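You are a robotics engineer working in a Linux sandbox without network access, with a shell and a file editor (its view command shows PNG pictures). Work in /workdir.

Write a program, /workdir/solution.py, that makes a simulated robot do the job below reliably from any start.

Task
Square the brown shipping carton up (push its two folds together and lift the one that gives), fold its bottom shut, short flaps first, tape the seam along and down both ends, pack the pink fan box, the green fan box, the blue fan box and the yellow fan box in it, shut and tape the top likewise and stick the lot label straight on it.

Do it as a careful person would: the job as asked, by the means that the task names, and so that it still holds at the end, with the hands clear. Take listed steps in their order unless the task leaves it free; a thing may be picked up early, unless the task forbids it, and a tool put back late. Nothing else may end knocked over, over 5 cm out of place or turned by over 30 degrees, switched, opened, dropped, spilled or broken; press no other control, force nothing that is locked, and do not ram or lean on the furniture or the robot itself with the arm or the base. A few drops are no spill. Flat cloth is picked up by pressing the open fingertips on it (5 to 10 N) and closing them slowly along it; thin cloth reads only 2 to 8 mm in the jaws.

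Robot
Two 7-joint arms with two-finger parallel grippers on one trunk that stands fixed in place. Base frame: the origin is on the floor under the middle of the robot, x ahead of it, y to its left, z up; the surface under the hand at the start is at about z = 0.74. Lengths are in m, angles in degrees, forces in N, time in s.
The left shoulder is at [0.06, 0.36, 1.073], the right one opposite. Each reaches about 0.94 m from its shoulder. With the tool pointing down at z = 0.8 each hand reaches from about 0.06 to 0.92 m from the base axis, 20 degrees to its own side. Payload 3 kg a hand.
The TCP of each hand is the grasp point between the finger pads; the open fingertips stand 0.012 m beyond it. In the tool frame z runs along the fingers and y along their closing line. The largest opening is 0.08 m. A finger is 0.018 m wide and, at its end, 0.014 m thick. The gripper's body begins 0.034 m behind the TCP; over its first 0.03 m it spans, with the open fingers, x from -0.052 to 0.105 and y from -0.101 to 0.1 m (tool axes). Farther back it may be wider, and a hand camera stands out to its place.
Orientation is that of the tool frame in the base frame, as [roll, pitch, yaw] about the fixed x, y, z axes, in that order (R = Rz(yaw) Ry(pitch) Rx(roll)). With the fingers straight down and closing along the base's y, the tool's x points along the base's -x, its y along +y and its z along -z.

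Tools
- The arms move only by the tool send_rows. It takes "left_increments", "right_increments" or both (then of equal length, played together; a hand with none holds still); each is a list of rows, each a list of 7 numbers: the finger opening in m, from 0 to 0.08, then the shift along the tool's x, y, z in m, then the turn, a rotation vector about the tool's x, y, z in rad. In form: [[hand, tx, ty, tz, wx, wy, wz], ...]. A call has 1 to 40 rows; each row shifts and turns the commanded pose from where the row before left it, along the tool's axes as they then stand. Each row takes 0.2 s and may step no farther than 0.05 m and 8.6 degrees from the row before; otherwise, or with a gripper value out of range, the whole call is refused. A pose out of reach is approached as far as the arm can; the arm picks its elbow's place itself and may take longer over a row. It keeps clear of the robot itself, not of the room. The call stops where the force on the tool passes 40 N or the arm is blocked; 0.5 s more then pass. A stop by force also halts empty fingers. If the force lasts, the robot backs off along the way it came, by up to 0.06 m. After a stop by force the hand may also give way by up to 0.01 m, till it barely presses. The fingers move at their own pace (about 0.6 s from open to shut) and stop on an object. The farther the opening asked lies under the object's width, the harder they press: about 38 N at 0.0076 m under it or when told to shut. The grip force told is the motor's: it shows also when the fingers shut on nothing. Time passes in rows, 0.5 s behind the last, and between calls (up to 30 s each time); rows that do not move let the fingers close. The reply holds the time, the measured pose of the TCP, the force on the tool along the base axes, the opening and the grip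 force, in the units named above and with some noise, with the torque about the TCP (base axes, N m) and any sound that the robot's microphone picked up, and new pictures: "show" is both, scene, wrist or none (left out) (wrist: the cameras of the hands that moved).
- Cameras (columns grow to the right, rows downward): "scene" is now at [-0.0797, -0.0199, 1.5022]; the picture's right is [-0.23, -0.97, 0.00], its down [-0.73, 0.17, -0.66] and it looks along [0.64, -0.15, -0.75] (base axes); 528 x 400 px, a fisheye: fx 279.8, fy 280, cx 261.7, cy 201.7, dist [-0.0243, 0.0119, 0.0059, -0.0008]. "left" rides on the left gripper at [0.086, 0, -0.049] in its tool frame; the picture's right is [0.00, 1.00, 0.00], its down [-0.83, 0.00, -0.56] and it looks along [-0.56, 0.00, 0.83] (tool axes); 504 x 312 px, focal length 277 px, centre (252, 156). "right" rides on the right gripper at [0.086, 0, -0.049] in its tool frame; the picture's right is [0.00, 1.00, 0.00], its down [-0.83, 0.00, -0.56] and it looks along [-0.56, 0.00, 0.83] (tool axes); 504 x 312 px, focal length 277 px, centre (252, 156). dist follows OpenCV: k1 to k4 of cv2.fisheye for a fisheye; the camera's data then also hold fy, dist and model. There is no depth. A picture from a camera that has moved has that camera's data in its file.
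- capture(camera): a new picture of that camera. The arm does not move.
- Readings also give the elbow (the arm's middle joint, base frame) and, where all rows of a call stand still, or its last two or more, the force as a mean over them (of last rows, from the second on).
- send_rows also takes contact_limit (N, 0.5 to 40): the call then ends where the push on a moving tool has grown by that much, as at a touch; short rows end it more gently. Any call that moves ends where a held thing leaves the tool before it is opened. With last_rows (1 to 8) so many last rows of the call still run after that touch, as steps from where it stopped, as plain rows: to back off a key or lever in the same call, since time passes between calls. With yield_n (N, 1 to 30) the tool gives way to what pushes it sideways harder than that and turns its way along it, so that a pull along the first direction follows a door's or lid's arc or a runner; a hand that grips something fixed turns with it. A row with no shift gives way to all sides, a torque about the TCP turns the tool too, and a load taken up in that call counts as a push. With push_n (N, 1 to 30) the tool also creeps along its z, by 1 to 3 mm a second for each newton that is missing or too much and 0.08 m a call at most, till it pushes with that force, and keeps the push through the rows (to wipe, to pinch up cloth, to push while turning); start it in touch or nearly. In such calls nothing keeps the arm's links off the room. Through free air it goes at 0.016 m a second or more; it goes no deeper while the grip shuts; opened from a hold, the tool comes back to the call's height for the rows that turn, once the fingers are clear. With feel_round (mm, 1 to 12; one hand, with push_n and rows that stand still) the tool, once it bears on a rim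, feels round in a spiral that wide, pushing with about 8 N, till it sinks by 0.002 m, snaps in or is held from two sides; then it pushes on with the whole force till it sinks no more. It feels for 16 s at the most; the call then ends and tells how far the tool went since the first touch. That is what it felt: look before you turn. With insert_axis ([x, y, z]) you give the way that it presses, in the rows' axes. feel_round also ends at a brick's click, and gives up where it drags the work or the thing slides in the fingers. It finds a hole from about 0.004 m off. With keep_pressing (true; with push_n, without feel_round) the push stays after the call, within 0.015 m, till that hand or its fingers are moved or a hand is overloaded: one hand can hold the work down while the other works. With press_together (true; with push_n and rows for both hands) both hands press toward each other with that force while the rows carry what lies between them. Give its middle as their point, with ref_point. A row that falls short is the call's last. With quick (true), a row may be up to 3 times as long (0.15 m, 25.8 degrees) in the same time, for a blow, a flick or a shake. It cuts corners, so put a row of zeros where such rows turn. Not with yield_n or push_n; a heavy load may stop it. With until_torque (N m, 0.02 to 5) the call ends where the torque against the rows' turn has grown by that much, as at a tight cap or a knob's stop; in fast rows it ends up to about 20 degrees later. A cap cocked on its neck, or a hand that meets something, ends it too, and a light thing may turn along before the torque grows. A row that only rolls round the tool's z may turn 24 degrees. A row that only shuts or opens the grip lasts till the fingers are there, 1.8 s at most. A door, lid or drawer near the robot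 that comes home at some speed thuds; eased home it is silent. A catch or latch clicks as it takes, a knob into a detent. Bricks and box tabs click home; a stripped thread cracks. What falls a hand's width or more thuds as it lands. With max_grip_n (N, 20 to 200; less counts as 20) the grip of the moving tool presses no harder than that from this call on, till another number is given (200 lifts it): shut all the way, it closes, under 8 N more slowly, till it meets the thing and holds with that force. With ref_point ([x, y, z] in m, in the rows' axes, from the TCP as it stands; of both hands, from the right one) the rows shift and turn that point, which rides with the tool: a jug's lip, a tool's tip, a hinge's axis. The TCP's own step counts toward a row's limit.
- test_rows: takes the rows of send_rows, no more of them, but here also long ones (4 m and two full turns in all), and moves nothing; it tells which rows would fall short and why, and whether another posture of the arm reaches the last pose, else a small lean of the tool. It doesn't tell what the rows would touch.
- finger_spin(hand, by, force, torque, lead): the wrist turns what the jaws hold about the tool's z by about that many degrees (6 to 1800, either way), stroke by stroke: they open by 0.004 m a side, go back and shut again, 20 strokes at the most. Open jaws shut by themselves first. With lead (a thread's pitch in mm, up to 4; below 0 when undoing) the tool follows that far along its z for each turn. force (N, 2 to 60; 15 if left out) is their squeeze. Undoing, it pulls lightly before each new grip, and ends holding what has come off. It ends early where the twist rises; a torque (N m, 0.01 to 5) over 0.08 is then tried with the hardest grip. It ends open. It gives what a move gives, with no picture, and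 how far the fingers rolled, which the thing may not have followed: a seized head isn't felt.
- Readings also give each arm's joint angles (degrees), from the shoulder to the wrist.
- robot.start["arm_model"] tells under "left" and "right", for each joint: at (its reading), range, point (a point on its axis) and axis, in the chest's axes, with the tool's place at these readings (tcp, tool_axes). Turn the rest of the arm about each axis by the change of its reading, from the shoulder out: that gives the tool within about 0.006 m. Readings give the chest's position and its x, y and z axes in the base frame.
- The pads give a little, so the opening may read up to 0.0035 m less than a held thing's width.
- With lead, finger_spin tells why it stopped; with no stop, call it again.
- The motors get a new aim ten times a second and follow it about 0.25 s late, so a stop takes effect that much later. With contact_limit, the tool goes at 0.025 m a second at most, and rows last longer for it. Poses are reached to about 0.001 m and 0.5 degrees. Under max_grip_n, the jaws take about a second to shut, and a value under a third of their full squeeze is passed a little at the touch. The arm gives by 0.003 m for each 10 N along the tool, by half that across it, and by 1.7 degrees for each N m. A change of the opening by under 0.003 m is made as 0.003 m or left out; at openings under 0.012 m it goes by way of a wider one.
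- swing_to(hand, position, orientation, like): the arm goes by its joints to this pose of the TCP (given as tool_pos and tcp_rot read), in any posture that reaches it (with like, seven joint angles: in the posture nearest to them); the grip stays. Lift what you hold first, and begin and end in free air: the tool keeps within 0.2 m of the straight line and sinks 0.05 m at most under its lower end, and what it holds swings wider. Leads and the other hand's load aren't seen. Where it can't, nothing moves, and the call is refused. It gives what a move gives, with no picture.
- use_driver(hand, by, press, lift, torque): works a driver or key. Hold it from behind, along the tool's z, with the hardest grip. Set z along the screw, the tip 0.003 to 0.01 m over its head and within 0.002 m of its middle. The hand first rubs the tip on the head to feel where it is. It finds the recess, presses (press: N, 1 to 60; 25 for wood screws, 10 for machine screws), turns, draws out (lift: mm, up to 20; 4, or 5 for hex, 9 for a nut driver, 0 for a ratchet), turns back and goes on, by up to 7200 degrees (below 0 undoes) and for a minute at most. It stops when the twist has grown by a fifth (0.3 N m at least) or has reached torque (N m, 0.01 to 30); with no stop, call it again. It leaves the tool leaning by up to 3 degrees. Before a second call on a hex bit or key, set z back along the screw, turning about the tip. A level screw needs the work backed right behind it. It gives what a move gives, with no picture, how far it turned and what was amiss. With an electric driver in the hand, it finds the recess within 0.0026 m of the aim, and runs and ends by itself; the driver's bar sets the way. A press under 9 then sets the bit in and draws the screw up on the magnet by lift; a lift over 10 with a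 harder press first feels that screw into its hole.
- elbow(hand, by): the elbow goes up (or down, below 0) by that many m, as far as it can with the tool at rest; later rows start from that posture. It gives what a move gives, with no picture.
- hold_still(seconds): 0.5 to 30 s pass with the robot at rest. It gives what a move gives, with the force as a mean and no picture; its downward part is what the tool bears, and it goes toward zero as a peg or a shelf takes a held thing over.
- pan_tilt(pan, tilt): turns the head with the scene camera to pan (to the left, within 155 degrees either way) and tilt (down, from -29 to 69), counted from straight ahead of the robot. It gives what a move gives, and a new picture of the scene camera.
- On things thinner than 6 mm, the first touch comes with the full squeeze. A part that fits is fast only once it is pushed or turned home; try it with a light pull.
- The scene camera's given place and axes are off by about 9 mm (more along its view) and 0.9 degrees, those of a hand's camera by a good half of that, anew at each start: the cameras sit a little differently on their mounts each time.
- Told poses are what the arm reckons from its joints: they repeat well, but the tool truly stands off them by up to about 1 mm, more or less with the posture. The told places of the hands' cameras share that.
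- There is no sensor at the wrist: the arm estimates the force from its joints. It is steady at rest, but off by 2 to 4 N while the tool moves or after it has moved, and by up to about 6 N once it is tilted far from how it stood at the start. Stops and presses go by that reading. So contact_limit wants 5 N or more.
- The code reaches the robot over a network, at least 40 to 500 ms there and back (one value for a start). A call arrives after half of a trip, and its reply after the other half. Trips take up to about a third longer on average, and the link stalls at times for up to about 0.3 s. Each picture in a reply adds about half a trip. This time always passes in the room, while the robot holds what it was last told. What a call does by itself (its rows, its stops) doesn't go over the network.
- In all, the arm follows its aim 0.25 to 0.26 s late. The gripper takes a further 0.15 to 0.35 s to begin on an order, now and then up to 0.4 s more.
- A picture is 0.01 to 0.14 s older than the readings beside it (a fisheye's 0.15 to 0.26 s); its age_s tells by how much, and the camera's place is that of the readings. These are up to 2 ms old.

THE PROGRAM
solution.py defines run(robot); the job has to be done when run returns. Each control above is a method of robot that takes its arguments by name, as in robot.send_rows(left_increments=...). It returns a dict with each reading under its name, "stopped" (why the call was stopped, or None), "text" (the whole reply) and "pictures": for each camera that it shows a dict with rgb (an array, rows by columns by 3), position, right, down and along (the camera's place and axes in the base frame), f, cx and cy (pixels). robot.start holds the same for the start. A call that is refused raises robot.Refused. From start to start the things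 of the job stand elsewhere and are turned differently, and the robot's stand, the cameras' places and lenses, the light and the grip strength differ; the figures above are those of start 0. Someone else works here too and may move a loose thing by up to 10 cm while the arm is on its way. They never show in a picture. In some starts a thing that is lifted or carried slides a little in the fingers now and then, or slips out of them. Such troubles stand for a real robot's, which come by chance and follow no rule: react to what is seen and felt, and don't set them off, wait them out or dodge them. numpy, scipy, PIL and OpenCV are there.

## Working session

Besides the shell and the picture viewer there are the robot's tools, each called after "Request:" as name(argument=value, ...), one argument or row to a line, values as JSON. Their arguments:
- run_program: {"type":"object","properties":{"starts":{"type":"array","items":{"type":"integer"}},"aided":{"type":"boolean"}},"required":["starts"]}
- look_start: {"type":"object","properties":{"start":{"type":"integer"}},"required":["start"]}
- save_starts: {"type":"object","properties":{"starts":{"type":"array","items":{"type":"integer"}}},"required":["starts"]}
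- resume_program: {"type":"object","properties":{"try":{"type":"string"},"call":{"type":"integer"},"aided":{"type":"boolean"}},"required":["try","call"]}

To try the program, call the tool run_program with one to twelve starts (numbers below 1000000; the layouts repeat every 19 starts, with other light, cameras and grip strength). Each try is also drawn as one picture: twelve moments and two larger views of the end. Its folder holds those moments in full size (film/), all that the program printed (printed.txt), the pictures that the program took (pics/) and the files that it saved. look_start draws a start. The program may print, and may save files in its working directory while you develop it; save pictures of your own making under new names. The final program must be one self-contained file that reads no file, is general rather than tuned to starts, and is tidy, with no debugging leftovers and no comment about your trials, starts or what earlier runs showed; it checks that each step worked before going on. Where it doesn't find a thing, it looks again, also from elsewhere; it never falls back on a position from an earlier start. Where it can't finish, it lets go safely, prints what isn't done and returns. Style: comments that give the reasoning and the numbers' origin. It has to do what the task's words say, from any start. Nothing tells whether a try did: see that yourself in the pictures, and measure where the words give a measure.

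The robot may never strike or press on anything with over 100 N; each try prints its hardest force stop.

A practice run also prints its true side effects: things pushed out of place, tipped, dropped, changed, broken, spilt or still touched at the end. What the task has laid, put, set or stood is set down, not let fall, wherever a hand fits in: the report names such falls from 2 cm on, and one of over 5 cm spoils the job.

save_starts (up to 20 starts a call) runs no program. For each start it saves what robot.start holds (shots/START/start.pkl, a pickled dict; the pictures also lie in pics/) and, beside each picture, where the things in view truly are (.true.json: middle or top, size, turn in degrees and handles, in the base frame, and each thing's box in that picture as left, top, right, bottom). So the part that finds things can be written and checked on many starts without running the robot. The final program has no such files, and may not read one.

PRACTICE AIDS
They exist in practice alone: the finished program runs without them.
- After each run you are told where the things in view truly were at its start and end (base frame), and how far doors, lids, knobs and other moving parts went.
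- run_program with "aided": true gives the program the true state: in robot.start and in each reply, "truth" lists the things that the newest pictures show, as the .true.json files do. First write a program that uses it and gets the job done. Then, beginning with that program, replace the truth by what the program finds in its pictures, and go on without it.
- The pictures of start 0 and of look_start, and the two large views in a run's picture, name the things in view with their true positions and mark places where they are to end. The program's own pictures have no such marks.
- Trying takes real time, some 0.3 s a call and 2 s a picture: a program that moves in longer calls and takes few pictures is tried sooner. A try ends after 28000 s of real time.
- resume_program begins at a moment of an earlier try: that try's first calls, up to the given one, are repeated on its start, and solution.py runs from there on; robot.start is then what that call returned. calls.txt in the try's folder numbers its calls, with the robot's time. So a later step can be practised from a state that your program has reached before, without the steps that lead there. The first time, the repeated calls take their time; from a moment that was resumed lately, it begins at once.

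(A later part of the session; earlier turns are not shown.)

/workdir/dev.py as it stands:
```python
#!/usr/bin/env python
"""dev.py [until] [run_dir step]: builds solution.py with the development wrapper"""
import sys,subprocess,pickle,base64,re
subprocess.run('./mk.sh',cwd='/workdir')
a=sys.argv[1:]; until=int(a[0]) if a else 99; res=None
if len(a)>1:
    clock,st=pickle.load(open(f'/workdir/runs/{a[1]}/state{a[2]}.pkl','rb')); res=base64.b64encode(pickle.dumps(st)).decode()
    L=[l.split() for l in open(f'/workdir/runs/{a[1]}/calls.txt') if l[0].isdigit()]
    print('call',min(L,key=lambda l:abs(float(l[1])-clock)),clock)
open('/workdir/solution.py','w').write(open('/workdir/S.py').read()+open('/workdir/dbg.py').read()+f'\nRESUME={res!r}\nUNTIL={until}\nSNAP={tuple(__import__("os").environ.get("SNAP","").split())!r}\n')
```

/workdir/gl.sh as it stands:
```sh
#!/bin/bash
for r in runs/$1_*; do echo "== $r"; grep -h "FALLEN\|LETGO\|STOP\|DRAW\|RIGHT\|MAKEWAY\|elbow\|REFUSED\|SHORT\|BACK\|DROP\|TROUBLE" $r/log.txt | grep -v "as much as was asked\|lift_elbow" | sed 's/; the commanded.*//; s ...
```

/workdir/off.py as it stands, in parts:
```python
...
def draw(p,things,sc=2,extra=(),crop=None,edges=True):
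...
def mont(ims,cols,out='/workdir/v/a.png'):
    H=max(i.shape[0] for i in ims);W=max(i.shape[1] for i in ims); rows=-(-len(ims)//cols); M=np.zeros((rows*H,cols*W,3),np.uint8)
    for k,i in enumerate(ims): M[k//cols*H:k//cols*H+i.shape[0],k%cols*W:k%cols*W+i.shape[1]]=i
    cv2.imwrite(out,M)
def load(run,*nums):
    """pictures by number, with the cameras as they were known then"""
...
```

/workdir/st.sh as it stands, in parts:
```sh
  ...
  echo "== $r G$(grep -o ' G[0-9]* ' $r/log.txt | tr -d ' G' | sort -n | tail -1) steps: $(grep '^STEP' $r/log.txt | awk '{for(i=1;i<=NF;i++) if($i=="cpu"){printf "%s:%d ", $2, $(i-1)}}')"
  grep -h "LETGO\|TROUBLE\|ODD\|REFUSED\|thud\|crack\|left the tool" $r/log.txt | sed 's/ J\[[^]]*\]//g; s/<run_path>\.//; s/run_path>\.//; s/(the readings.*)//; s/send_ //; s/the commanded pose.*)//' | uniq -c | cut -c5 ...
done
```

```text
start 103: the program ran to its end; ended at 1473 s after 713 calls; force stops 1, the hardest at 49 N; side effects: none; picture: runs/128_start103/film.png
truly, at the start (base frame, m): brown shipping carton middle [0.637, -0.302, 0.742], turned -75.0 degrees; pink fan box middle [0.654, -0.113, 0.759], turned -179.0 degrees; brown shipping carton inside top [0.594, -0.313, 0.828], turned -75.0 degrees; green fan box middle [0.506, -0.038, 0.759], turned -13.0 degrees; blue fan box middle [0.622, 0.086, 0.759], turned -164.0 degrees; yellow fan box middle [0.821, 0.072, 0.759], turned -160.0 degrees; lot label middle [0.786, -0.105, 0.815], turned -74.0 degrees; brown shipping carton left bottom flap middle [0.541, -0.29, 0.749], turned to 0.0 degrees (shut 90.0, open 0.0); brown shipping carton front bottom flap middle [0.546, -0.325, 0.742], turned to 0.0 degrees (shut 90.0, open 0.0); brown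 shipping carton left wall middle [0.628, -0.268, 0.749], turned to 2.0 degrees (shut 90.0, open 0.0); brown shipping carton back bottom flap middle [0.589, -0.49, 0.752], turned to 0.0 degrees (shut 90.0, open 0.0); brown shipping carton back wall middle [0.679, -0.466, 0.752], turned to 178.0 degrees (shut 90.0, open 0.0); brown shipping carton left top flap middle [0.715, -0.245, 0.749], turned to 0.0 degrees (shut 90.0, open 0.0); brown shipping carton front top flap middle [0.728, -0.278, 0.742], turned to 0.0 degrees (shut 90.0, open 0.0); brown shipping carton back top flap middle [0.77, -0.443, 0.752], turned to 0.0 degrees (shut 90.0, open 0.0); label feeder middle [0.811, -0.098, 0.777], turned -74.0 degrees
truly, at the end (base frame, m): brown shipping carton middle [0.632, 0.017, 0.792], turned -119.0 degrees; lot label middle [0.589, 0.032, 0.845], turned 152.0 degrees
truly, parts that move: brown shipping carton left bottom flap turns from 90 (shut) to 0 (open) degrees: 0 at the start, 0 to 149.6 on the way, 89.8 at the end; brown shipping carton front bottom flap turns from 90 (shut) to 0 (open) degrees: 0 at the start, 0 to 90.3 on the way, 90.1 at the end; brown shipping carton left wall turns from 90 (shut) to 0 (open) degrees: 2 at the start, 2 to 133.1 on the way, 88.5 at the end; brown shipping carton back bottom flap turns from 90 (shut) to 0 (open) degrees: 0 at the start, 0 to 90.4 on the way, 90 at the end; brown shipping carton back wall turns from 90 (shut) to 0 (open) degrees: 178 at the start, 46.9 to 178 on the way, 91.5 at the end; brown shipping carton left top flap turns from 90 (shut) to 0 (open) degrees: 0 at the start, 0 to 92 on the way, 89.9 at the end; brown shipping carton front top flap turns from 90 (shut) to 0 (open) degrees: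 0 at the start, 0 to 90.3 on the way, 90.2 at the end; brown shipping carton back top flap turns from 90 (shut) to 0 (open) degrees: 0 at the start, -0.5 to 90.3 on the way, 90.1 at the end
Trying again because a move ended early (stopped in row 7 (right hand): the force on the tool passed its limit at 49 N (the readings are from after the stop); the commanded pose is now the measured one).
all steps done 1472.8

start 105: the program ran to its end; ended at 1631 s after 656 calls; force stops 0; side effects: none; picture: runs/128_start105/film.png
truly, at the start (base frame, m): pink fan box middle [0.534, -0.033, 0.759], turned 8.0 degrees; brown shipping carton inside top [0.56, -0.258, 0.828], turned -100.0 degrees; green fan box middle [0.661, 0.0, 0.759], turned -80.0 degrees; blue fan box middle [0.557, 0.18, 0.759], turned 121.0 degrees; yellow fan box middle [0.754, 0.171, 0.759], turned -128.0 degrees; lot label middle [0.773, -0.068, 0.815], turned -107.0 degrees; brown shipping carton back wall middle [0.576, -0.433, 0.752], turned to 178.0 degrees (shut 90.0, open 0.0); brown shipping carton back bottom flap middle [0.483, -0.417, 0.752], turned to 0.0 degrees (shut 90.0, open 0.0); brown shipping carton back top flap middle [0.668, -0.448, 0.752], turned to 0.0 degrees (shut 90.0, open 0.0); brown shipping carton front bottom flap middle [0.511, -0.249, 0.742], turned to 0.0 degrees (shut 90.0, open 0.0); brown shipping carton left wall middle [0.61, -0.23, 0.749], turned to 2.0 degrees (shut 90.0, open 0.0); brown shipping carton left bottom flap middle [0.521, -0.215, 0.749], turned to 0.0 degrees (shut 90.0, open 0.0); brown shipping carton front top flap middle [0.696, -0.281, 0.742], turned to 0.0 degrees (shut 90.0, open 0.0); brown shipping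 carton left top flap middle [0.698, -0.245, 0.749], turned to 0.0 degrees (shut 90.0, open 0.0); label feeder middle [0.798, -0.076, 0.777], turned -107.0 degrees; red tape gun middle [0.616, -0.709, 0.769], turned 9.0 degrees
truly, at the end (base frame, m): brown shipping carton middle [0.625, -0.308, 0.792], turned -112.0 degrees; lot label middle [0.581, -0.296, 0.845], turned 158.0 degrees; brown shipping carton right top flap middle [0.514, -0.35, 0.839], turned to 89.9 degrees (shut 90.0, open 0.0); brown shipping carton right wall middle [0.498, -0.39, 0.792], turned to 89.0 degrees (shut 90.0, open 0.0)
truly, parts that move: brown shipping carton back wall turns from 90 (shut) to 0 (open) degrees: 178 at the start, 46.7 to 178 on the way, 91 at the end; brown shipping carton back bottom flap turns from 90 (shut) to 0 (open) degrees: 0 at the start, 0 to 90.3 on the way, 90 at the end; brown shipping carton back top flap turns from 90 (shut) to 0 (open) degrees: 0 at the start, 0 to 90.3 on the way, 90.1 at the end; brown shipping carton front bottom flap turns from 90 (shut) to 0 (open) degrees: 0 at the start, 0 to 90.4 on the way, 90.1 at the end; brown shipping carton left wall turns from 90 (shut) to 0 (open) degrees: 2 at the start, 2 to 133.3 on the way, 89 at the end; brown shipping carton left bottom flap turns from 90 (shut) to 0 (open) degrees: 0 at the start, 0 to 150.3 on the way, 89.7 at the end; brown shipping carton front top flap turns from 90 (shut) to 0 (open) degrees: 0 at the start, 0 to 90.3 on the way, 90.2 at the end; brown shipping carton left top flap turns from 90 (shut) to 0 (open) degrees: 0 at the start, 0 to 93.8 on the way, 89.9 at the end
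all steps done 1630.6

start 110: the program ran to its end; ended at 2216 s after 1054 calls; force stops 4, the hardest at 51 N; side effects: none; picture: runs/128_start110/film.png
truly, at the start (base frame, m): pink fan box middle [0.693, -0.043, 0.759], turned -171.0 degrees; brown shipping carton inside top [0.547, -0.259, 0.828], turned -81.0 degrees; green fan box middle [0.694, 0.048, 0.759], turned 2.0 degrees; blue fan box middle [0.597, 0.21, 0.759], turned 145.0 degrees; yellow fan box middle [0.844, 0.184, 0.759], turned 107.0 degrees; lot label middle [0.833, -0.04, 0.815], turned -93.0 degrees; brown shipping carton left bottom flap middle [0.497, -0.232, 0.749], turned to 0.0 degrees (shut 90.0, open 0.0); brown shipping carton front bottom flap middle [0.499, -0.267, 0.742], turned to 0.0 degrees (shut 90.0, open 0.0); brown shipping carton left wall middle [0.586, -0.218, 0.749], turned to 2.0 degrees (shut 90.0, open 0.0); brown shipping carton back bottom flap middle [0.525, -0.435, 0.752], turned to 0.0 degrees (shut 90.0, open 0.0); brown shipping carton left top flap middle [0.675, -0.204, 0.749], turned to 0.0 degrees (shut 90.0, open 0.0); brown shipping carton front top flap middle [0.684, -0.238, 0.742], turned to 0.0 degrees (shut 90.0, open 0.0); brown shipping carton back wall middle [0.618, -0.42, 0.752], turned to 178.0 degrees (shut 90.0, open 0.0); brown shipping carton back top flap middle [0.71, -0.406, 0.752], turned to 0.0 degrees (shut 90.0, open 0.0); label feeder middle [0.859, -0.042, 0.777], turned -93.0 degrees
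truly, at the end (base frame, m): brown shipping carton middle [0.648, 0.138, 0.792], turned -121.0 degrees; lot label middle [0.606, 0.154, 0.845], turned 148.0 degrees; brown shipping carton back top flap middle [0.534, 0.202, 0.843], turned to 90.0 degrees (shut 90.0, open 0.0); brown shipping carton left top flap middle [0.613, 0.248, 0.839], turned to 89.7 degrees (shut 90.0, open 0.0); brown shipping carton back wall middle [0.496, 0.224, 0.792], turned to 91.2 degrees (shut 90.0, open 0.0); brown shipping carton left wall middle [0.634, 0.286, 0.792], turned to 88.8 degrees (shut 90.0, open 0.0); brown shipping carton right top flap middle [0.531, 0.114, 0.839], turned to 89.7 degrees (shut 90.0, open 0.0); brown shipping carton front top flap middle [0.61, 0.16, 0.843], turned to 90.0 degrees (shut 90.0, open 0.0)
truly, parts that move: brown shipping carton left bottom flap turns from 90 (shut) to 0 (open) degrees: 0 at the start, 0 to 148.3 on the way, 89.8 at the end; brown shipping carton front bottom flap turns from 90 (shut) to 0 (open) degrees: 0 at the start, 0 to 90.4 on the way, 90.1 at the end; brown shipping carton left wall turns from 90 (shut) to 0 (open) degrees: 2 at the start, 2 to 133.6 on the way, 88.8 at the end; brown shipping carton back bottom flap turns from 90 (shut) to 0 (open) degrees: 0 at the start, 0 to 90.4 on the way, 90 at the end; brown shipping carton left top flap turns from 90 (shut) to 0 (open) degrees: 0 at the start, 0 to 93.8 on the way, 89.7 at the end; brown shipping carton front top flap turns from 90 (shut) to 0 (open) degrees: 0 at the start, 0 to 90.3 on the way, 90 at the end; brown shipping carton back wall turns from 90 (shut) to 0 (open) degrees: 178 at the start, 46.4 to 178 on the way, 91.2 at the end; brown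 shipping carton back top flap turns from 90 (shut) to 0 (open) degrees: 0 at the start, -1.5 to 90.3 on the way, 90 at the end
Trying again because the tape gun has slipped out.
Trying again because a move ended early (stopped in row 14 (right hand): the held thing left the tool; the commanded pose is now the measured one).
Trying again because a move ended early (stopped in row 10 (right hand): the force on the tool passed its limit at 40 N (the readings are from after the stop); the commanded pose is now the measured one).
Trying again because a move ended early (stopped in row 9 (right hand): the force on the tool passed its limit at 42 N (the readings are from after the stop); the commanded pose is now the measured one).
Trying again because a move ended early (stopped in row 7 (right hand): the force on the tool passed its limit at 51 N (the readings are from after the stop); the commanded pose is now the measured one).
Trying again because a move ended early (stopped in row 10 (right hand): the force on the tool passed its limit at 43 N (the readings are from after the stop); the commanded pose is now the measured one).
all steps done 2215.8

start 111: the program ran to its end; ended at 1577 s after 796 calls; force stops 1, the hardest at 40 N; side effects: none; picture: runs/128_start111/film.png
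truly, at the start (base frame, m): pink fan box middle [0.431, 0.01, 0.759], turned -11.0 degrees; brown shipping carton inside top [0.451, -0.217, 0.828], turned -4.0 degrees; green fan box middle [0.467, 0.1, 0.759], turned 6.0 degrees; blue fan box middle [0.566, 0.188, 0.759], turned -166.0 degrees; yellow fan box middle [0.808, 0.132, 0.759], turned -78.0 degrees; lot label middle [0.616, 0.031, 0.815], turned -78.0 degrees; brown shipping carton left wall middle [0.419, -0.17, 0.749], turned to 2.0 degrees (shut 90.0, open 0.0); brown shipping carton left bottom flap middle [0.413, -0.26, 0.749], turned to 0.0 degrees (shut 90.0, open 0.0); brown shipping carton front bottom flap middle [0.448, -0.266, 0.742], turned to 0.0 degrees (shut 90.0, open 0.0); brown shipping carton left top flap middle [0.426, -0.081, 0.749], turned to 0.0 degrees (shut 90.0, open 0.0); brown shipping carton front top flap middle [0.461, -0.079, 0.742], turned to 0.0 degrees (shut 90.0, open 0.0); brown shipping carton back wall middle [0.624, -0.185, 0.752], turned to 178.0 degrees (shut 90.0, open 0.0); brown shipping carton back bottom flap middle [0.617, -0.278, 0.752], turned to 0.0 degrees (shut 90.0, open 0.0); brown shipping carton back top flap middle [0.63, -0.091, 0.752], turned to 0.0 degrees (shut 90.0, open 0.0); label feeder middle [0.642, 0.037, 0.777], turned -78.0 degrees; leaflet middle [0.839, -0.327, 0.873], turned -98.0 degrees
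truly, at the end (base frame, m): brown shipping carton middle [0.527, -0.264, 0.792], turned -97.0 degrees; lot label middle [0.485, -0.269, 0.845], turned 173.0 degrees; brown shipping carton right top flap middle [0.429, -0.334, 0.839], turned to 89.9 degrees (shut 90.0, open 0.0); red tape gun middle [0.491, -0.546, 0.769], turned 9.0 degrees; brown shipping carton right wall middle [0.425, -0.377, 0.792], turned to 87.9 degrees (shut 90.0, open 0.0)
truly, parts that move: brown shipping carton left wall turns from 90 (shut) to 0 (open) degrees: 2 at the start, 2 to 134.1 on the way, 87.9 at the end; brown shipping carton left bottom flap turns from 90 (shut) to 0 (open) degrees: 0 at the start, 0 to 148.9 on the way, 89.7 at the end; brown shipping carton front bottom flap turns from 90 (shut) to 0 (open) degrees: 0 at the start, 0 to 90.3 on the way, 90.1 at the end; brown shipping carton left top flap turns from 90 (shut) to 0 (open) degrees: 0 at the start, 0 to 96 on the way, 89.9 at the end; brown shipping carton front top flap turns from 90 (shut) to 0 (open) degrees: 0 at the start, 0 to 90.3 on the way, 90.2 at the end; brown shipping carton back wall turns from 90 (shut) to 0 (open) degrees: 178 at the start, 45.9 to 178 on the way, 92.1 at the end; brown shipping carton back bottom flap turns from 90 (shut) to 0 (open) degrees: 0 at the start, 0 to 90.3 on the way, 90 at the end; brown shipping carton back top flap turns from 90 (shut) to 0 (open) degrees: 0 at the start, -1.1 to 90.3 on the way, 90.2 at the end
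Trying again because a move ended early (stopped in row 9 (left hand): the force on the tool passed its limit at 40 N (the readings are from after the stop); the commanded pose is now the measured one).
all steps done 1576.8

start 113: the program ran to its end; ended at 1626 s after 722 calls; force stops 0; side effects: none; picture: runs/128_start113/film.png
truly, at the start (base frame, m): pink fan box middle [0.566, 0.045, 0.759], turned -25.0 degrees; brown shipping carton inside top [0.592, -0.2, 0.828], turned -60.0 degrees; green fan box middle [0.573, 0.186, 0.759], turned 179.0 degrees; blue fan box middle [0.605, 0.329, 0.759], turned 153.0 degrees; yellow fan box middle [0.815, 0.27, 0.759], turned -42.0 degrees; lot label middle [0.81, 0.062, 0.815], turned -72.0 degrees; brown shipping carton back wall middle [0.715, -0.325, 0.752], turned to 178.0 degrees (shut 90.0, open 0.0); brown shipping carton back bottom flap middle [0.633, -0.372, 0.752], turned to 0.0 degrees (shut 90.0, open 0.0); brown shipping carton left wall middle [0.613, -0.147, 0.749], turned to 2.0 degrees (shut 90.0, open 0.0); brown shipping carton front bottom flap middle [0.549, -0.224, 0.742], turned to 0.0 degrees (shut 90.0, open 0.0); brown shipping carton left bottom flap middle [0.535, -0.192, 0.749], turned to 0.0 degrees (shut 90.0, open 0.0); brown shipping carton back top flap middle [0.796, -0.279, 0.752], turned to 0.0 degrees (shut 90.0, open 0.0); brown shipping carton front top flap middle [0.712, -0.131, 0.742], turned to 0.0 degrees (shut 90.0, open 0.0); brown shipping carton left top flap middle [0.691, -0.103, 0.749], turned to 0.0 degrees (shut 90.0, open 0.0); red tape gun middle [0.693, -0.548, 0.769], turned 19.0 degrees; leaflet middle [0.986, -0.368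, 0.873], turned -93.0 degrees
truly, at the end (base frame, m): brown shipping carton middle [0.677, -0.254, 0.792], turned -103.0 degrees; lot label middle [0.631, -0.253, 0.845], turned 167.0 degrees
truly, parts that move: brown shipping carton back wall turns from 90 (shut) to 0 (open) degrees: 178 at the start, 45 to 178 on the way, 92.2 at the end; brown shipping carton back bottom flap turns from 90 (shut) to 0 (open) degrees: 0 at the start, 0 to 90.3 on the way, 90 at the end; brown shipping carton left wall turns from 90 (shut) to 0 (open) degrees: 2 at the start, 2 to 135 on the way, 87.8 at the end; brown shipping carton front bottom flap turns from 90 (shut) to 0 (open) degrees: 0 at the start, 0 to 90.3 on the way, 90.1 at the end; brown shipping carton left bottom flap turns from 90 (shut) to 0 (open) degrees: 0 at the start, 0 to 150.6 on the way, 89.8 at the end; brown shipping carton back top flap turns from 90 (shut) to 0 (open) degrees: 0 at the start, -0.3 to 90.3 on the way, 90.2 at the end; brown shipping carton front top flap turns from 90 (shut) to 0 (open) degrees: 0 at the start, 0 to 90.3 on the way, 90.2 at the end; brown shipping carton left top flap turns from 90 (shut) to 0 (open) degrees: 0 at the start, 0 to 92.2 on the way, 89.9 at the end
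all steps done 1625.6
```

```bash
cd /workdir; for r in runs/128_*; do echo "== $r"; grep -h "LETGO\|TROUBLE" $r/log.txt | sed 's/<run_path>\.//; s/(the readings.*)//; s/a move ended early (stopped in //; s/; the commanded pose.*)//; s/the force on the tool //' | cut -c1-190; done
```

```text
== runs/128_start100
== runs/128_start102
LETGO Dropped: row 8 (right hand): the held thing left the tool ['tape:2338', 'measure_hold:2217', 'carry:1660']
LETGO Dropped: row 6 (right hand): the held thing left the tool ['tape:2346', 'tape_from_left:2304', 'move:548']
LETGO NoRoom: there is no room for the fingers at the tape gun ['tape:2331', 'recover_gun:2203', 'free_gun:2184']
LETGO NoRoom: there is no room for the fingers at the tape gun ['tape:2331', 'recover_gun:2203', 'free_gun:2184']
TROUBLE there is no room for the fingers at the tape gun
== runs/128_start103
LETGO run_path>.Trouble: row 7 (right hand): passed its limit at 49 N  ['stick_label:2472', 'peel_label:2433', 'carry_carton:1999']
== runs/128_start105
== runs/128_start110
LETGO Dropped: the tape gun has slipped out ['tape:2337', 'pick_gun:2142']
LETGO Dropped: row 14 (right hand): the held thing left the tool ['tape:2347', 'measure_hold:2217', 'carry:1660']
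LETGO un_path>.Trouble: row 10 (right hand): passed its limit at 40 N  ['tape:2331', 'recover_gun:2203', 'free_gun:2183']
LETGO run_path>.Trouble: row 9 (right hand): passed its limit at 42 N  ['stick_label:2472', 'peel_label:2433', 'carry_carton:1999']
LETGO run_path>.Trouble: row 7 (right hand): passed its limit at 51 N  ['stick_label:2472', 'peel_label:2433', 'carry_carton:1999']
LETGO un_path>.Trouble: row 10 (right hand): passed its limit at 43 N  ['stick_label:2472', 'peel_label:2433', 'carry_carton:1999']
== runs/128_start111
LETGO Trouble: row 9 (left hand): passed its limit at 40 N  ['stick_label:2472', 'peel_label:2433', 'carry_carton:1999']
== runs/128_start113
== runs/128_start42
LETGO Dropped: row 5 (right hand): the held thing left the tool ['tape:2346', 'tape_from_left:2304', 'move:548']
LETGO un_path>.Trouble: row 10 (right hand): passed its limit at 50 N  ['tape:2331', 'recover_gun:2203', 'free_gun:2183']
LETGO Trouble: row 8 (left hand): passed its limit at 40 N  ['tape:2331', 'recover_gun:2203', 'free_gun:2183']
LETGO un_path>.Trouble: row 10 (right hand): passed its limit at 40 N  ['tape:2336', 'fetch:2006', 'carry_carton:1999']
TROUBLE row 10 (right hand): passed its limit at 40 N 
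== runs/128_start88
LETGO Dropped: row 7 (right hand): the held thing left the tool ['tape:2338', 'measure_hold:2217', 'carry:1660']
== runs/128_start95
== runs/128_start96
== runs/128_start97
LETGO run_path>.Trouble: row 7 (right hand): passed its limit at 42 N  ['stick_label:2472', 'peel_label:2433', 'carry_carton:1999']
```

```bash
cd /workdir && sed -n 1997,2001p S.py | cut -c1-150; for s in 95 97 103 111; do echo == $s; grep -h "carry_carton\|>clasp\|>unclasp" runs/128_start$s/log.txt | sed 's/ J\[[^]]*\]//g; s/(the readings.*//; s/send_ //; s/ o0.0[0-9]*//g; s/ [a-z_]*>/ /' | awk '/carry_carton/{p=1} p' | head -8 | cut -c1-200; done
```

```text
        self.clasp(axes(start, height)[0], 0, tilt)
        for spot, lift, step in ((start, 0.03, 0.008), (goal, 0.03, 0.008), (goal, 0, 0.003)):  # it sags by half of the lift
            self.rig.move(**both(at_end, (axes(spot, height + lift)[0], spot[2], 0, CLASPED, tilt)), step=step, turn=2)
        self.carton = goal
        self.unclasp(axes(goal, height)[0], tilt)
== 95
  1290.8 carry_carton:1999 L [ 0.581 -0.072  0.853] F[ 2  9 -3] R [ 0.481 -0.326  0.852] F[-5 -7  0]   
  1297.7 carry_carton:1999 L [0.589 0.167 0.853] F[ 1  8 -5] R [ 0.494 -0.087  0.853] F[-5 -6  0]   
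  1300.3 carry_carton:1999 L [0.591 0.17  0.824] F[ 4 12  0] R [ 0.493 -0.089  0.823] F[ -8 -12   3]   
  1301.8 unclasp:1969 L [0.593 0.176 0.824] F[-1  2 -1] R [ 0.49  -0.095  0.824] F[-2  0  4]   
  1304.3 unclasp:1970 L [0.604 0.204 1.005] F[ 1  1 -1] R [ 0.478 -0.123  1.006] F[-3  1  4]   
  1306.3 unclasp:1971 L [0.619 0.241 1.106] F[-1  2  0] R [ 0.464 -0.16   1.108] F[-2  0  2]   
== 97
  1351.4 carry_carton:1999 L [ 0.597 -0.025  0.852] F[ 1  5 -7] R [ 0.566 -0.293  0.853] F[-4 -5 -2]   
  1360.1 carry_carton:1999 L [0.606 0.288 0.852] F[ 2  1 -3] R [0.577 0.023 0.854] F[-4 -7  2]   
  1361.3 carry_carton:1999 L [0.607 0.312 0.852] F[ 0  0 -3] R [0.579 0.047 0.854] F[-4 -7  4]   
  1363.3 carry_carton:1999 L [0.609 0.315 0.844] F[-1  1 -1] R [0.58  0.046 0.854] F[-6 -2  2]   STOP stopped in row 7 (right hand): the force on the tool passed its limit at 42 N 
LETGO .Trouble: a move ended early (stopped in row 7 (right hand): the force on the tool passed its limit at 42 N 
  1415.0 clasp:1962 L [0.649 0.312 0.824] F[ 2  1 -1] R [0.568 0.029 0.823] F[-6  0 -1]   
  1416.7 clasp:1964 L [0.647 0.304 0.823] F[ 4  9 -1] R [0.572 0.037 0.822] F[ -5 -11   0]   
  1418.1 carry_carton:1999 L [0.645 0.299 0.853] F[ 1  2 -1] R [0.572 0.042 0.853] F[-4  1 -2]   
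== 103
  1338.3 carry_carton:1999 L [ 0.581 -0.069  0.852] F[2 6 0] R [ 0.485 -0.322  0.852] F[-2 -4 -2]   
  1345.4 carry_carton:1999 L [0.587 0.186 0.854] F[0 2 2] R [ 0.494 -0.063  0.853] F[-1 -4  1]   
  1347.3 carry_carton:1999 L [0.59  0.19  0.845] F[0 3 7] R [ 0.497 -0.065  0.852] F[-2 -2  6]   STOP stopped in row 7 (right hand): the force on the tool passed its limit at 49 N 
LETGO .Trouble: a move ended early (stopped in row 7 (right hand): the force on the tool passed its limit at 49 N 
== 111
  1453.2 carry_carton:1999 L [ 0.436 -0.084  0.852] F[ 2  9 -2] R [ 0.406 -0.356  0.852] F[-1 -8 -1]   
  1455.0 carry_carton:1999 L [ 0.455 -0.122  0.852] F[ 1  8 -2] R [ 0.425 -0.394  0.852] F[-3 -7  0]   
  1457.2 carry_carton:1999 L [ 0.456 -0.122  0.835] F[0 2 2] R [ 0.426 -0.396  0.839] F[-2 -1  1]   STOP stopped in row 9 (left hand): the force on the tool passed its limit at 40 N 
LETGO <run_path>.Trouble: a move ended early (stopped in row 9 (left hand): the force on the tool passed its limit at 40 N 
```

```bash
cd /workdir && ./gl.sh 128 200 14 | sed -n '/start102/,/start103/p;/start110/,/start111/p;/start42/,/start88/p' | grep -v "LETGO\|STOP"; ls runs/128_start102/*.pkl | tail -12 | tr '\n' ' '; sed -n 30,60p off.py
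```

```text
== runs/128_start102
FALLEN ['p127_scene'] [ 0.555 -0.48   0.793] z [ 0.21  0.98 -0.  ] | true [0.554, -0.481, 0.789] -12.0 90
FALLEN ['p138_scene'] [ 0.605 -0.693  0.771] z [0. 0. 1.] | true [0.606, -0.693, 0.769] -4.0 0
FALLEN ['p161_scene'] [ 0.427 -0.328  0.784] z [ 0.28  0.96 -0.  ] | true [0.428, -0.329, 0.782] -17.0 90
FALLEN ['p175_scene'] [ 0.427 -0.33   0.786] z [ 0.28  0.96 -0.  ] | true [0.428, -0.329, 0.782] -17.0 90
TROUBLE there is no room for the fingers at the tape gun
== runs/128_start103
== runs/128_start110
FALLEN ['p051_scene'] [ 0.729 -0.623  0.769] z [0. 0. 1.] | true [0.728, -0.622, 0.769] 23.0 0
FALLEN ['p164_scene'] [ 0.658 -0.342  0.766] z [ 0.03  0.05 -1.  ] | true [0.656, -0.344, 0.767] 10.0 176
RIGHT [ 0.531 -0.349  0.762] [ 0.2   0.08 -0.98] [0.96 0.17 0.22]
MAKEWAY (array([ 0.618 , -0.1186, 66.9448]), 25)
FALLEN ['p180_scene'] [ 0.656 -0.342  0.766] z [ 0.08  0.01 -1.  ] | true [0.656, -0.344, 0.767] 10.0 176
RIGHT [ 0.53  -0.349  0.762] [ 0.24  0.05 -0.97] [0.95 0.18 0.25]
== runs/128_start111
== runs/128_start42
FALLEN ['p119_scene'] [ 0.537 -0.423  0.768] z [ 0.05  0.03 -1.  ] | true [0.536, -0.425, 0.767] -17.0 176
RIGHT [ 0.421 -0.374  0.764] [ 0.22 -0.01 -0.98] [ 0.94 -0.26  0.22]
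MAKEWAY (array([ 0.48  , -0.1282, 76.7956]), 35)
FALLEN ['p135_scene'] [ 0.537 -0.423  0.767] z [ 0.06  0.07 -1.  ] | true [0.536, -0.425, 0.767] -17.0 176
DRAW [ 0.377 -0.372  0.769] [-0.4   0.14 -0.91] [ 0.1  -0.04  0.  ]
FALLEN ['p146_scene'] [ 0.632 -0.472  0.766] z [ 0.04 -0.02 -1.  ] | true [0.632, -0.472, 0.767] -21.0 176
RIGHT [ 0.521 -0.411  0.762] [ 0.2  -0.08 -0.98] [ 0.91 -0.35  0.22]
MAKEWAY (array([ 0.48  , -0.116 , 73.2535]), 25)
FALLEN ['p162_scene'] [ 0.633 -0.472  0.766] z [ 0.04 -0.02 -1.  ] | true [0.632, -0.472, 0.767] -21.0 176
RIGHT [ 0.523 -0.411  0.762] [ 0.2  -0.08 -0.98] [ 0.91 -0.35  0.22]
== runs/128_start88
runs/128_start102/state11.pkl runs/128_start102/state12.pkl runs/128_start102/state13.pkl runs/128_start102/state14.pkl runs/128_start102/state2.pkl runs/128_start102/state3.pkl runs/128_start102/state4.pkl runs/128_start102/state5.pkl runs/128_start102/state6.pkl runs/128_start102/state7.pkl runs/128_start102/state8.pkl runs/128_start102/state9.pkl def mont(ims,cols,out='/workdir/v/a.png'):
    H=max(i.shape[0] for i in ims);W=max(i.shape[1] for i in ims); rows=-(-len(ims)//cols); M=np.zeros((rows*H,cols*W,3),np.uint8)
    for k,i in enumerate(ims): M[k//cols*H:k//cols*H+i.shape[0],k%cols*W:k%cols*W+i.shape[1]]=i
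    cv2.imwrite(out,M)
def load(run,*nums):
    """pictures by number, with the cameras as they were known then"""
    out=[]
    for n in nums:
        f=glob.glob(f'/workdir/runs/{run}/p{n:03d}_*.pkl')[0]; k=pickle.load(open(f,'rb'))
        c=Camera(k['name']); c.cast,c.error=k['cams'][k['name']]
        sp=np.concatenate([arm_spheres(h,k['joints'][h]) for h in HANDS]+[hand_spheres(*k['pose'][h]) for h in HANDS])
        p=Picture(c,k['data'],sp); p.k=k; p.tag=f.split('/')[-1][:-4]; t=k['truth'] or []
        p.truth={x['name']:x for x in (t['things'] if isinstance(t,dict) else t)}; out.append(p)
    return out
```

```bash
cd /workdir && cat > k91.py <<'E'
from off import *
ps=load('128_start102',*range(168,172))
mont([draw(p,[],sc=1) for p in load('128_start102',161,168,169,170)],2)
E
python k91.py
```

```text
(no output)
```

View /workdir/v/a.png

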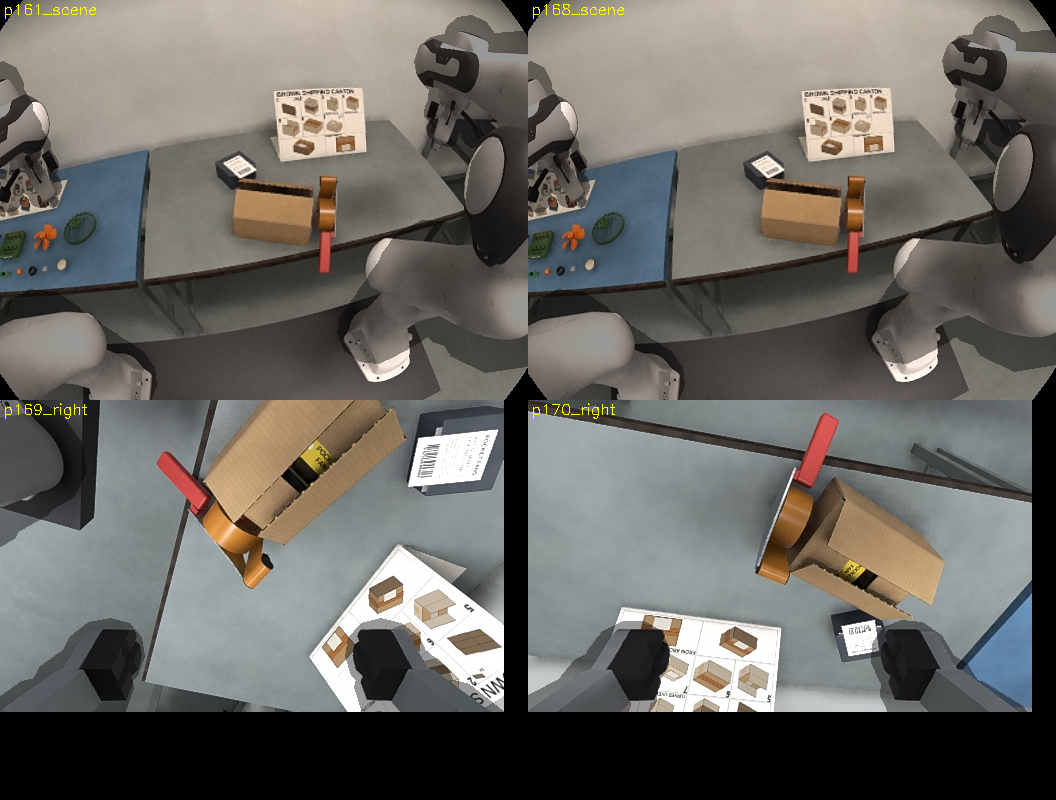

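```bash
cd /workdir && cat x79.py ex.py; grep -n "def gun_turning" -B1 -A10 src/e_poses.py; grep -n "def astride_roll" -A24 src/e_poses.py; grep -n "def down\|def leaning\|def frame" -A6 src/a_base.py
```

```text
def exp(job):
    rig = job.rig
    job.measure()
    for turn, pitch, out in DROPS:
        LOG('DROP', turn, pitch)
        try:
            job.fetch()
            job.pick_gun()
            job.measure_hold()
            rig.move(right=[gun_approach(job.carton, job.stance, job.hold)[0], *gun_turning(job.carton, job.stance, job.hold)[:2],
                            rolling(shifted(job.carton, -out, 0, turn), job.stance, job.hold, 0, 0.8 - LEVELS[job.stance][2], pitch)], step=0.02)
            rig.grip('right', 0.06)
            job.put_back = None
        except Trouble as t: LOG('T', t)
        try: raise Trouble('dropped on purpose')
        except Trouble: job.let_go()
        def rec():
            job.measure(); job.recover_gun(); job.measure()
        try: job.attempt(rec)
        except Trouble as t: LOG('TROUBLE', t); return
        LOG('BACK', job.gun_out, job.gun, job.gun_home, job.carton)
DROPS = ((90, -80, 0.23), (90, -100, 0.21), (70, -70, 0.22))
#!/usr/bin/env python
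"""ex.py file [run_dir step]: solution.py = S + dbg + an experiment (defines exp(job))"""
import sys,subprocess
subprocess.run(['./dev.py','99',*sys.argv[2:]],cwd='/workdir')
s=open('/workdir/solution.py').read()
s=s.replace("    for i, (name, step) in enumerate(steps):\n        if i < first","    LOG('STEP 0'); return exp(job)\n    for i, (name, step) in enumerate(steps):\n        if i < first")
open('/workdir/solution.py','w').write(s+'\n'+open(sys.argv[1]).read())
261-
262:def gun_turning(work, hold):
263-    """The waiting gun turns to face the right end, the way that the wrist's last joint allows."""
264-    return [rolling((*waiting(work)[:2] - [0.04, 0], work[2] + turn), UPRIGHT, hold, 0, -0.04, -85) for turn in (90, 180)]
265-
266-
267-def up_the_end(spot, stance, hold, grip):
268-    """The roller's way up the end at the spot's head, which gives by 0.003, and over the seam.
269-
270-    4 N take 3 degrees of the wrist's give, and a grip of 21 N has to be pried by 17 degrees more. At the top the push is
271-    eased and the roller lifted, since pried jaws would leave it behind the edge.
272-    """
227:def astride_roll(gun, flip, lean):
228-    """The fingers on both faces of the roll of a gun that stands on edge, 0.018 in from its rim."""
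229-    axis = gun.R[:, 2]
230-    fingers = rot(axis, lean) @ unit(axis * axis[2] - Z)
231-    return Pose(gun.carrying(ROLL) - fingers * 0.036, frame(fingers, flip * np.cross(axis, Z)), 0.08)
232-
233-
234-def laid_over(gun, spot):
235-    """The frame of a gun on edge once it is at a spot and leans by 50 degrees towards its side plate."""
236-    R = rot(unit(np.cross(gun.R[:, 2], Z)), 50 - math.degrees(math.asin(gun.R[2, 2]))) @ gun.R
237-    R = rot(Z, spot[2] - bearing(R[:, 0])) @ R
238-    return Pose(np.append(spot[:2], TABLE - (np.concatenate([GUN, PLATE]) @ R[2]).min()), R)
239-
240-
241-def waiting(work):
242-    """Where the gun's nose hangs between strips: low over the open table beyond the right end, well in from its edge."""
243-    return np.array([work[0] + 0.16, work[1] - 0.29, 35])
244-
245-
246-def showing(work):
247-    """The left camera looks along the waiting gun's plate, which then hides nothing."""
248-    nose = waiting(work)
249-    return {"left": gaze(axes(shifted(nose, -0.055), 0.92)[0], nose[2] - 90, 0.38, 29),
250-            "right": pivoting(shifted(nose, *-NOSE[:2]), NOMINAL_HOLD, NOMINAL_HOLD[0]).moved(Z * 0.05)}
251-
59:def frame(z, x):
60-    """Tool orientation with the fingers along z and the camera on the side of x."""
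61-    x = unit(x - z * (x @ z))
62-    return np.column_stack([x, np.cross(z, x), z])
63-
64-
65:def leaning(direction, lean):
66-    """Straight down, but leaning by an angle towards a level direction."""
67-    return direction * sind(lean) - Z * cosd(lean)
68-
69-
70:def down(yaw, lean=0):
71-    """Fingers down, leaning towards a heading; the hand's camera looks ahead along that heading."""
72-    return frame(leaning(heading(yaw), lean), -heading(yaw))
73-
74-
75-def axes(spot, height=0.0):
76-    """A spot's point at a height, and its directions e and f."""
```

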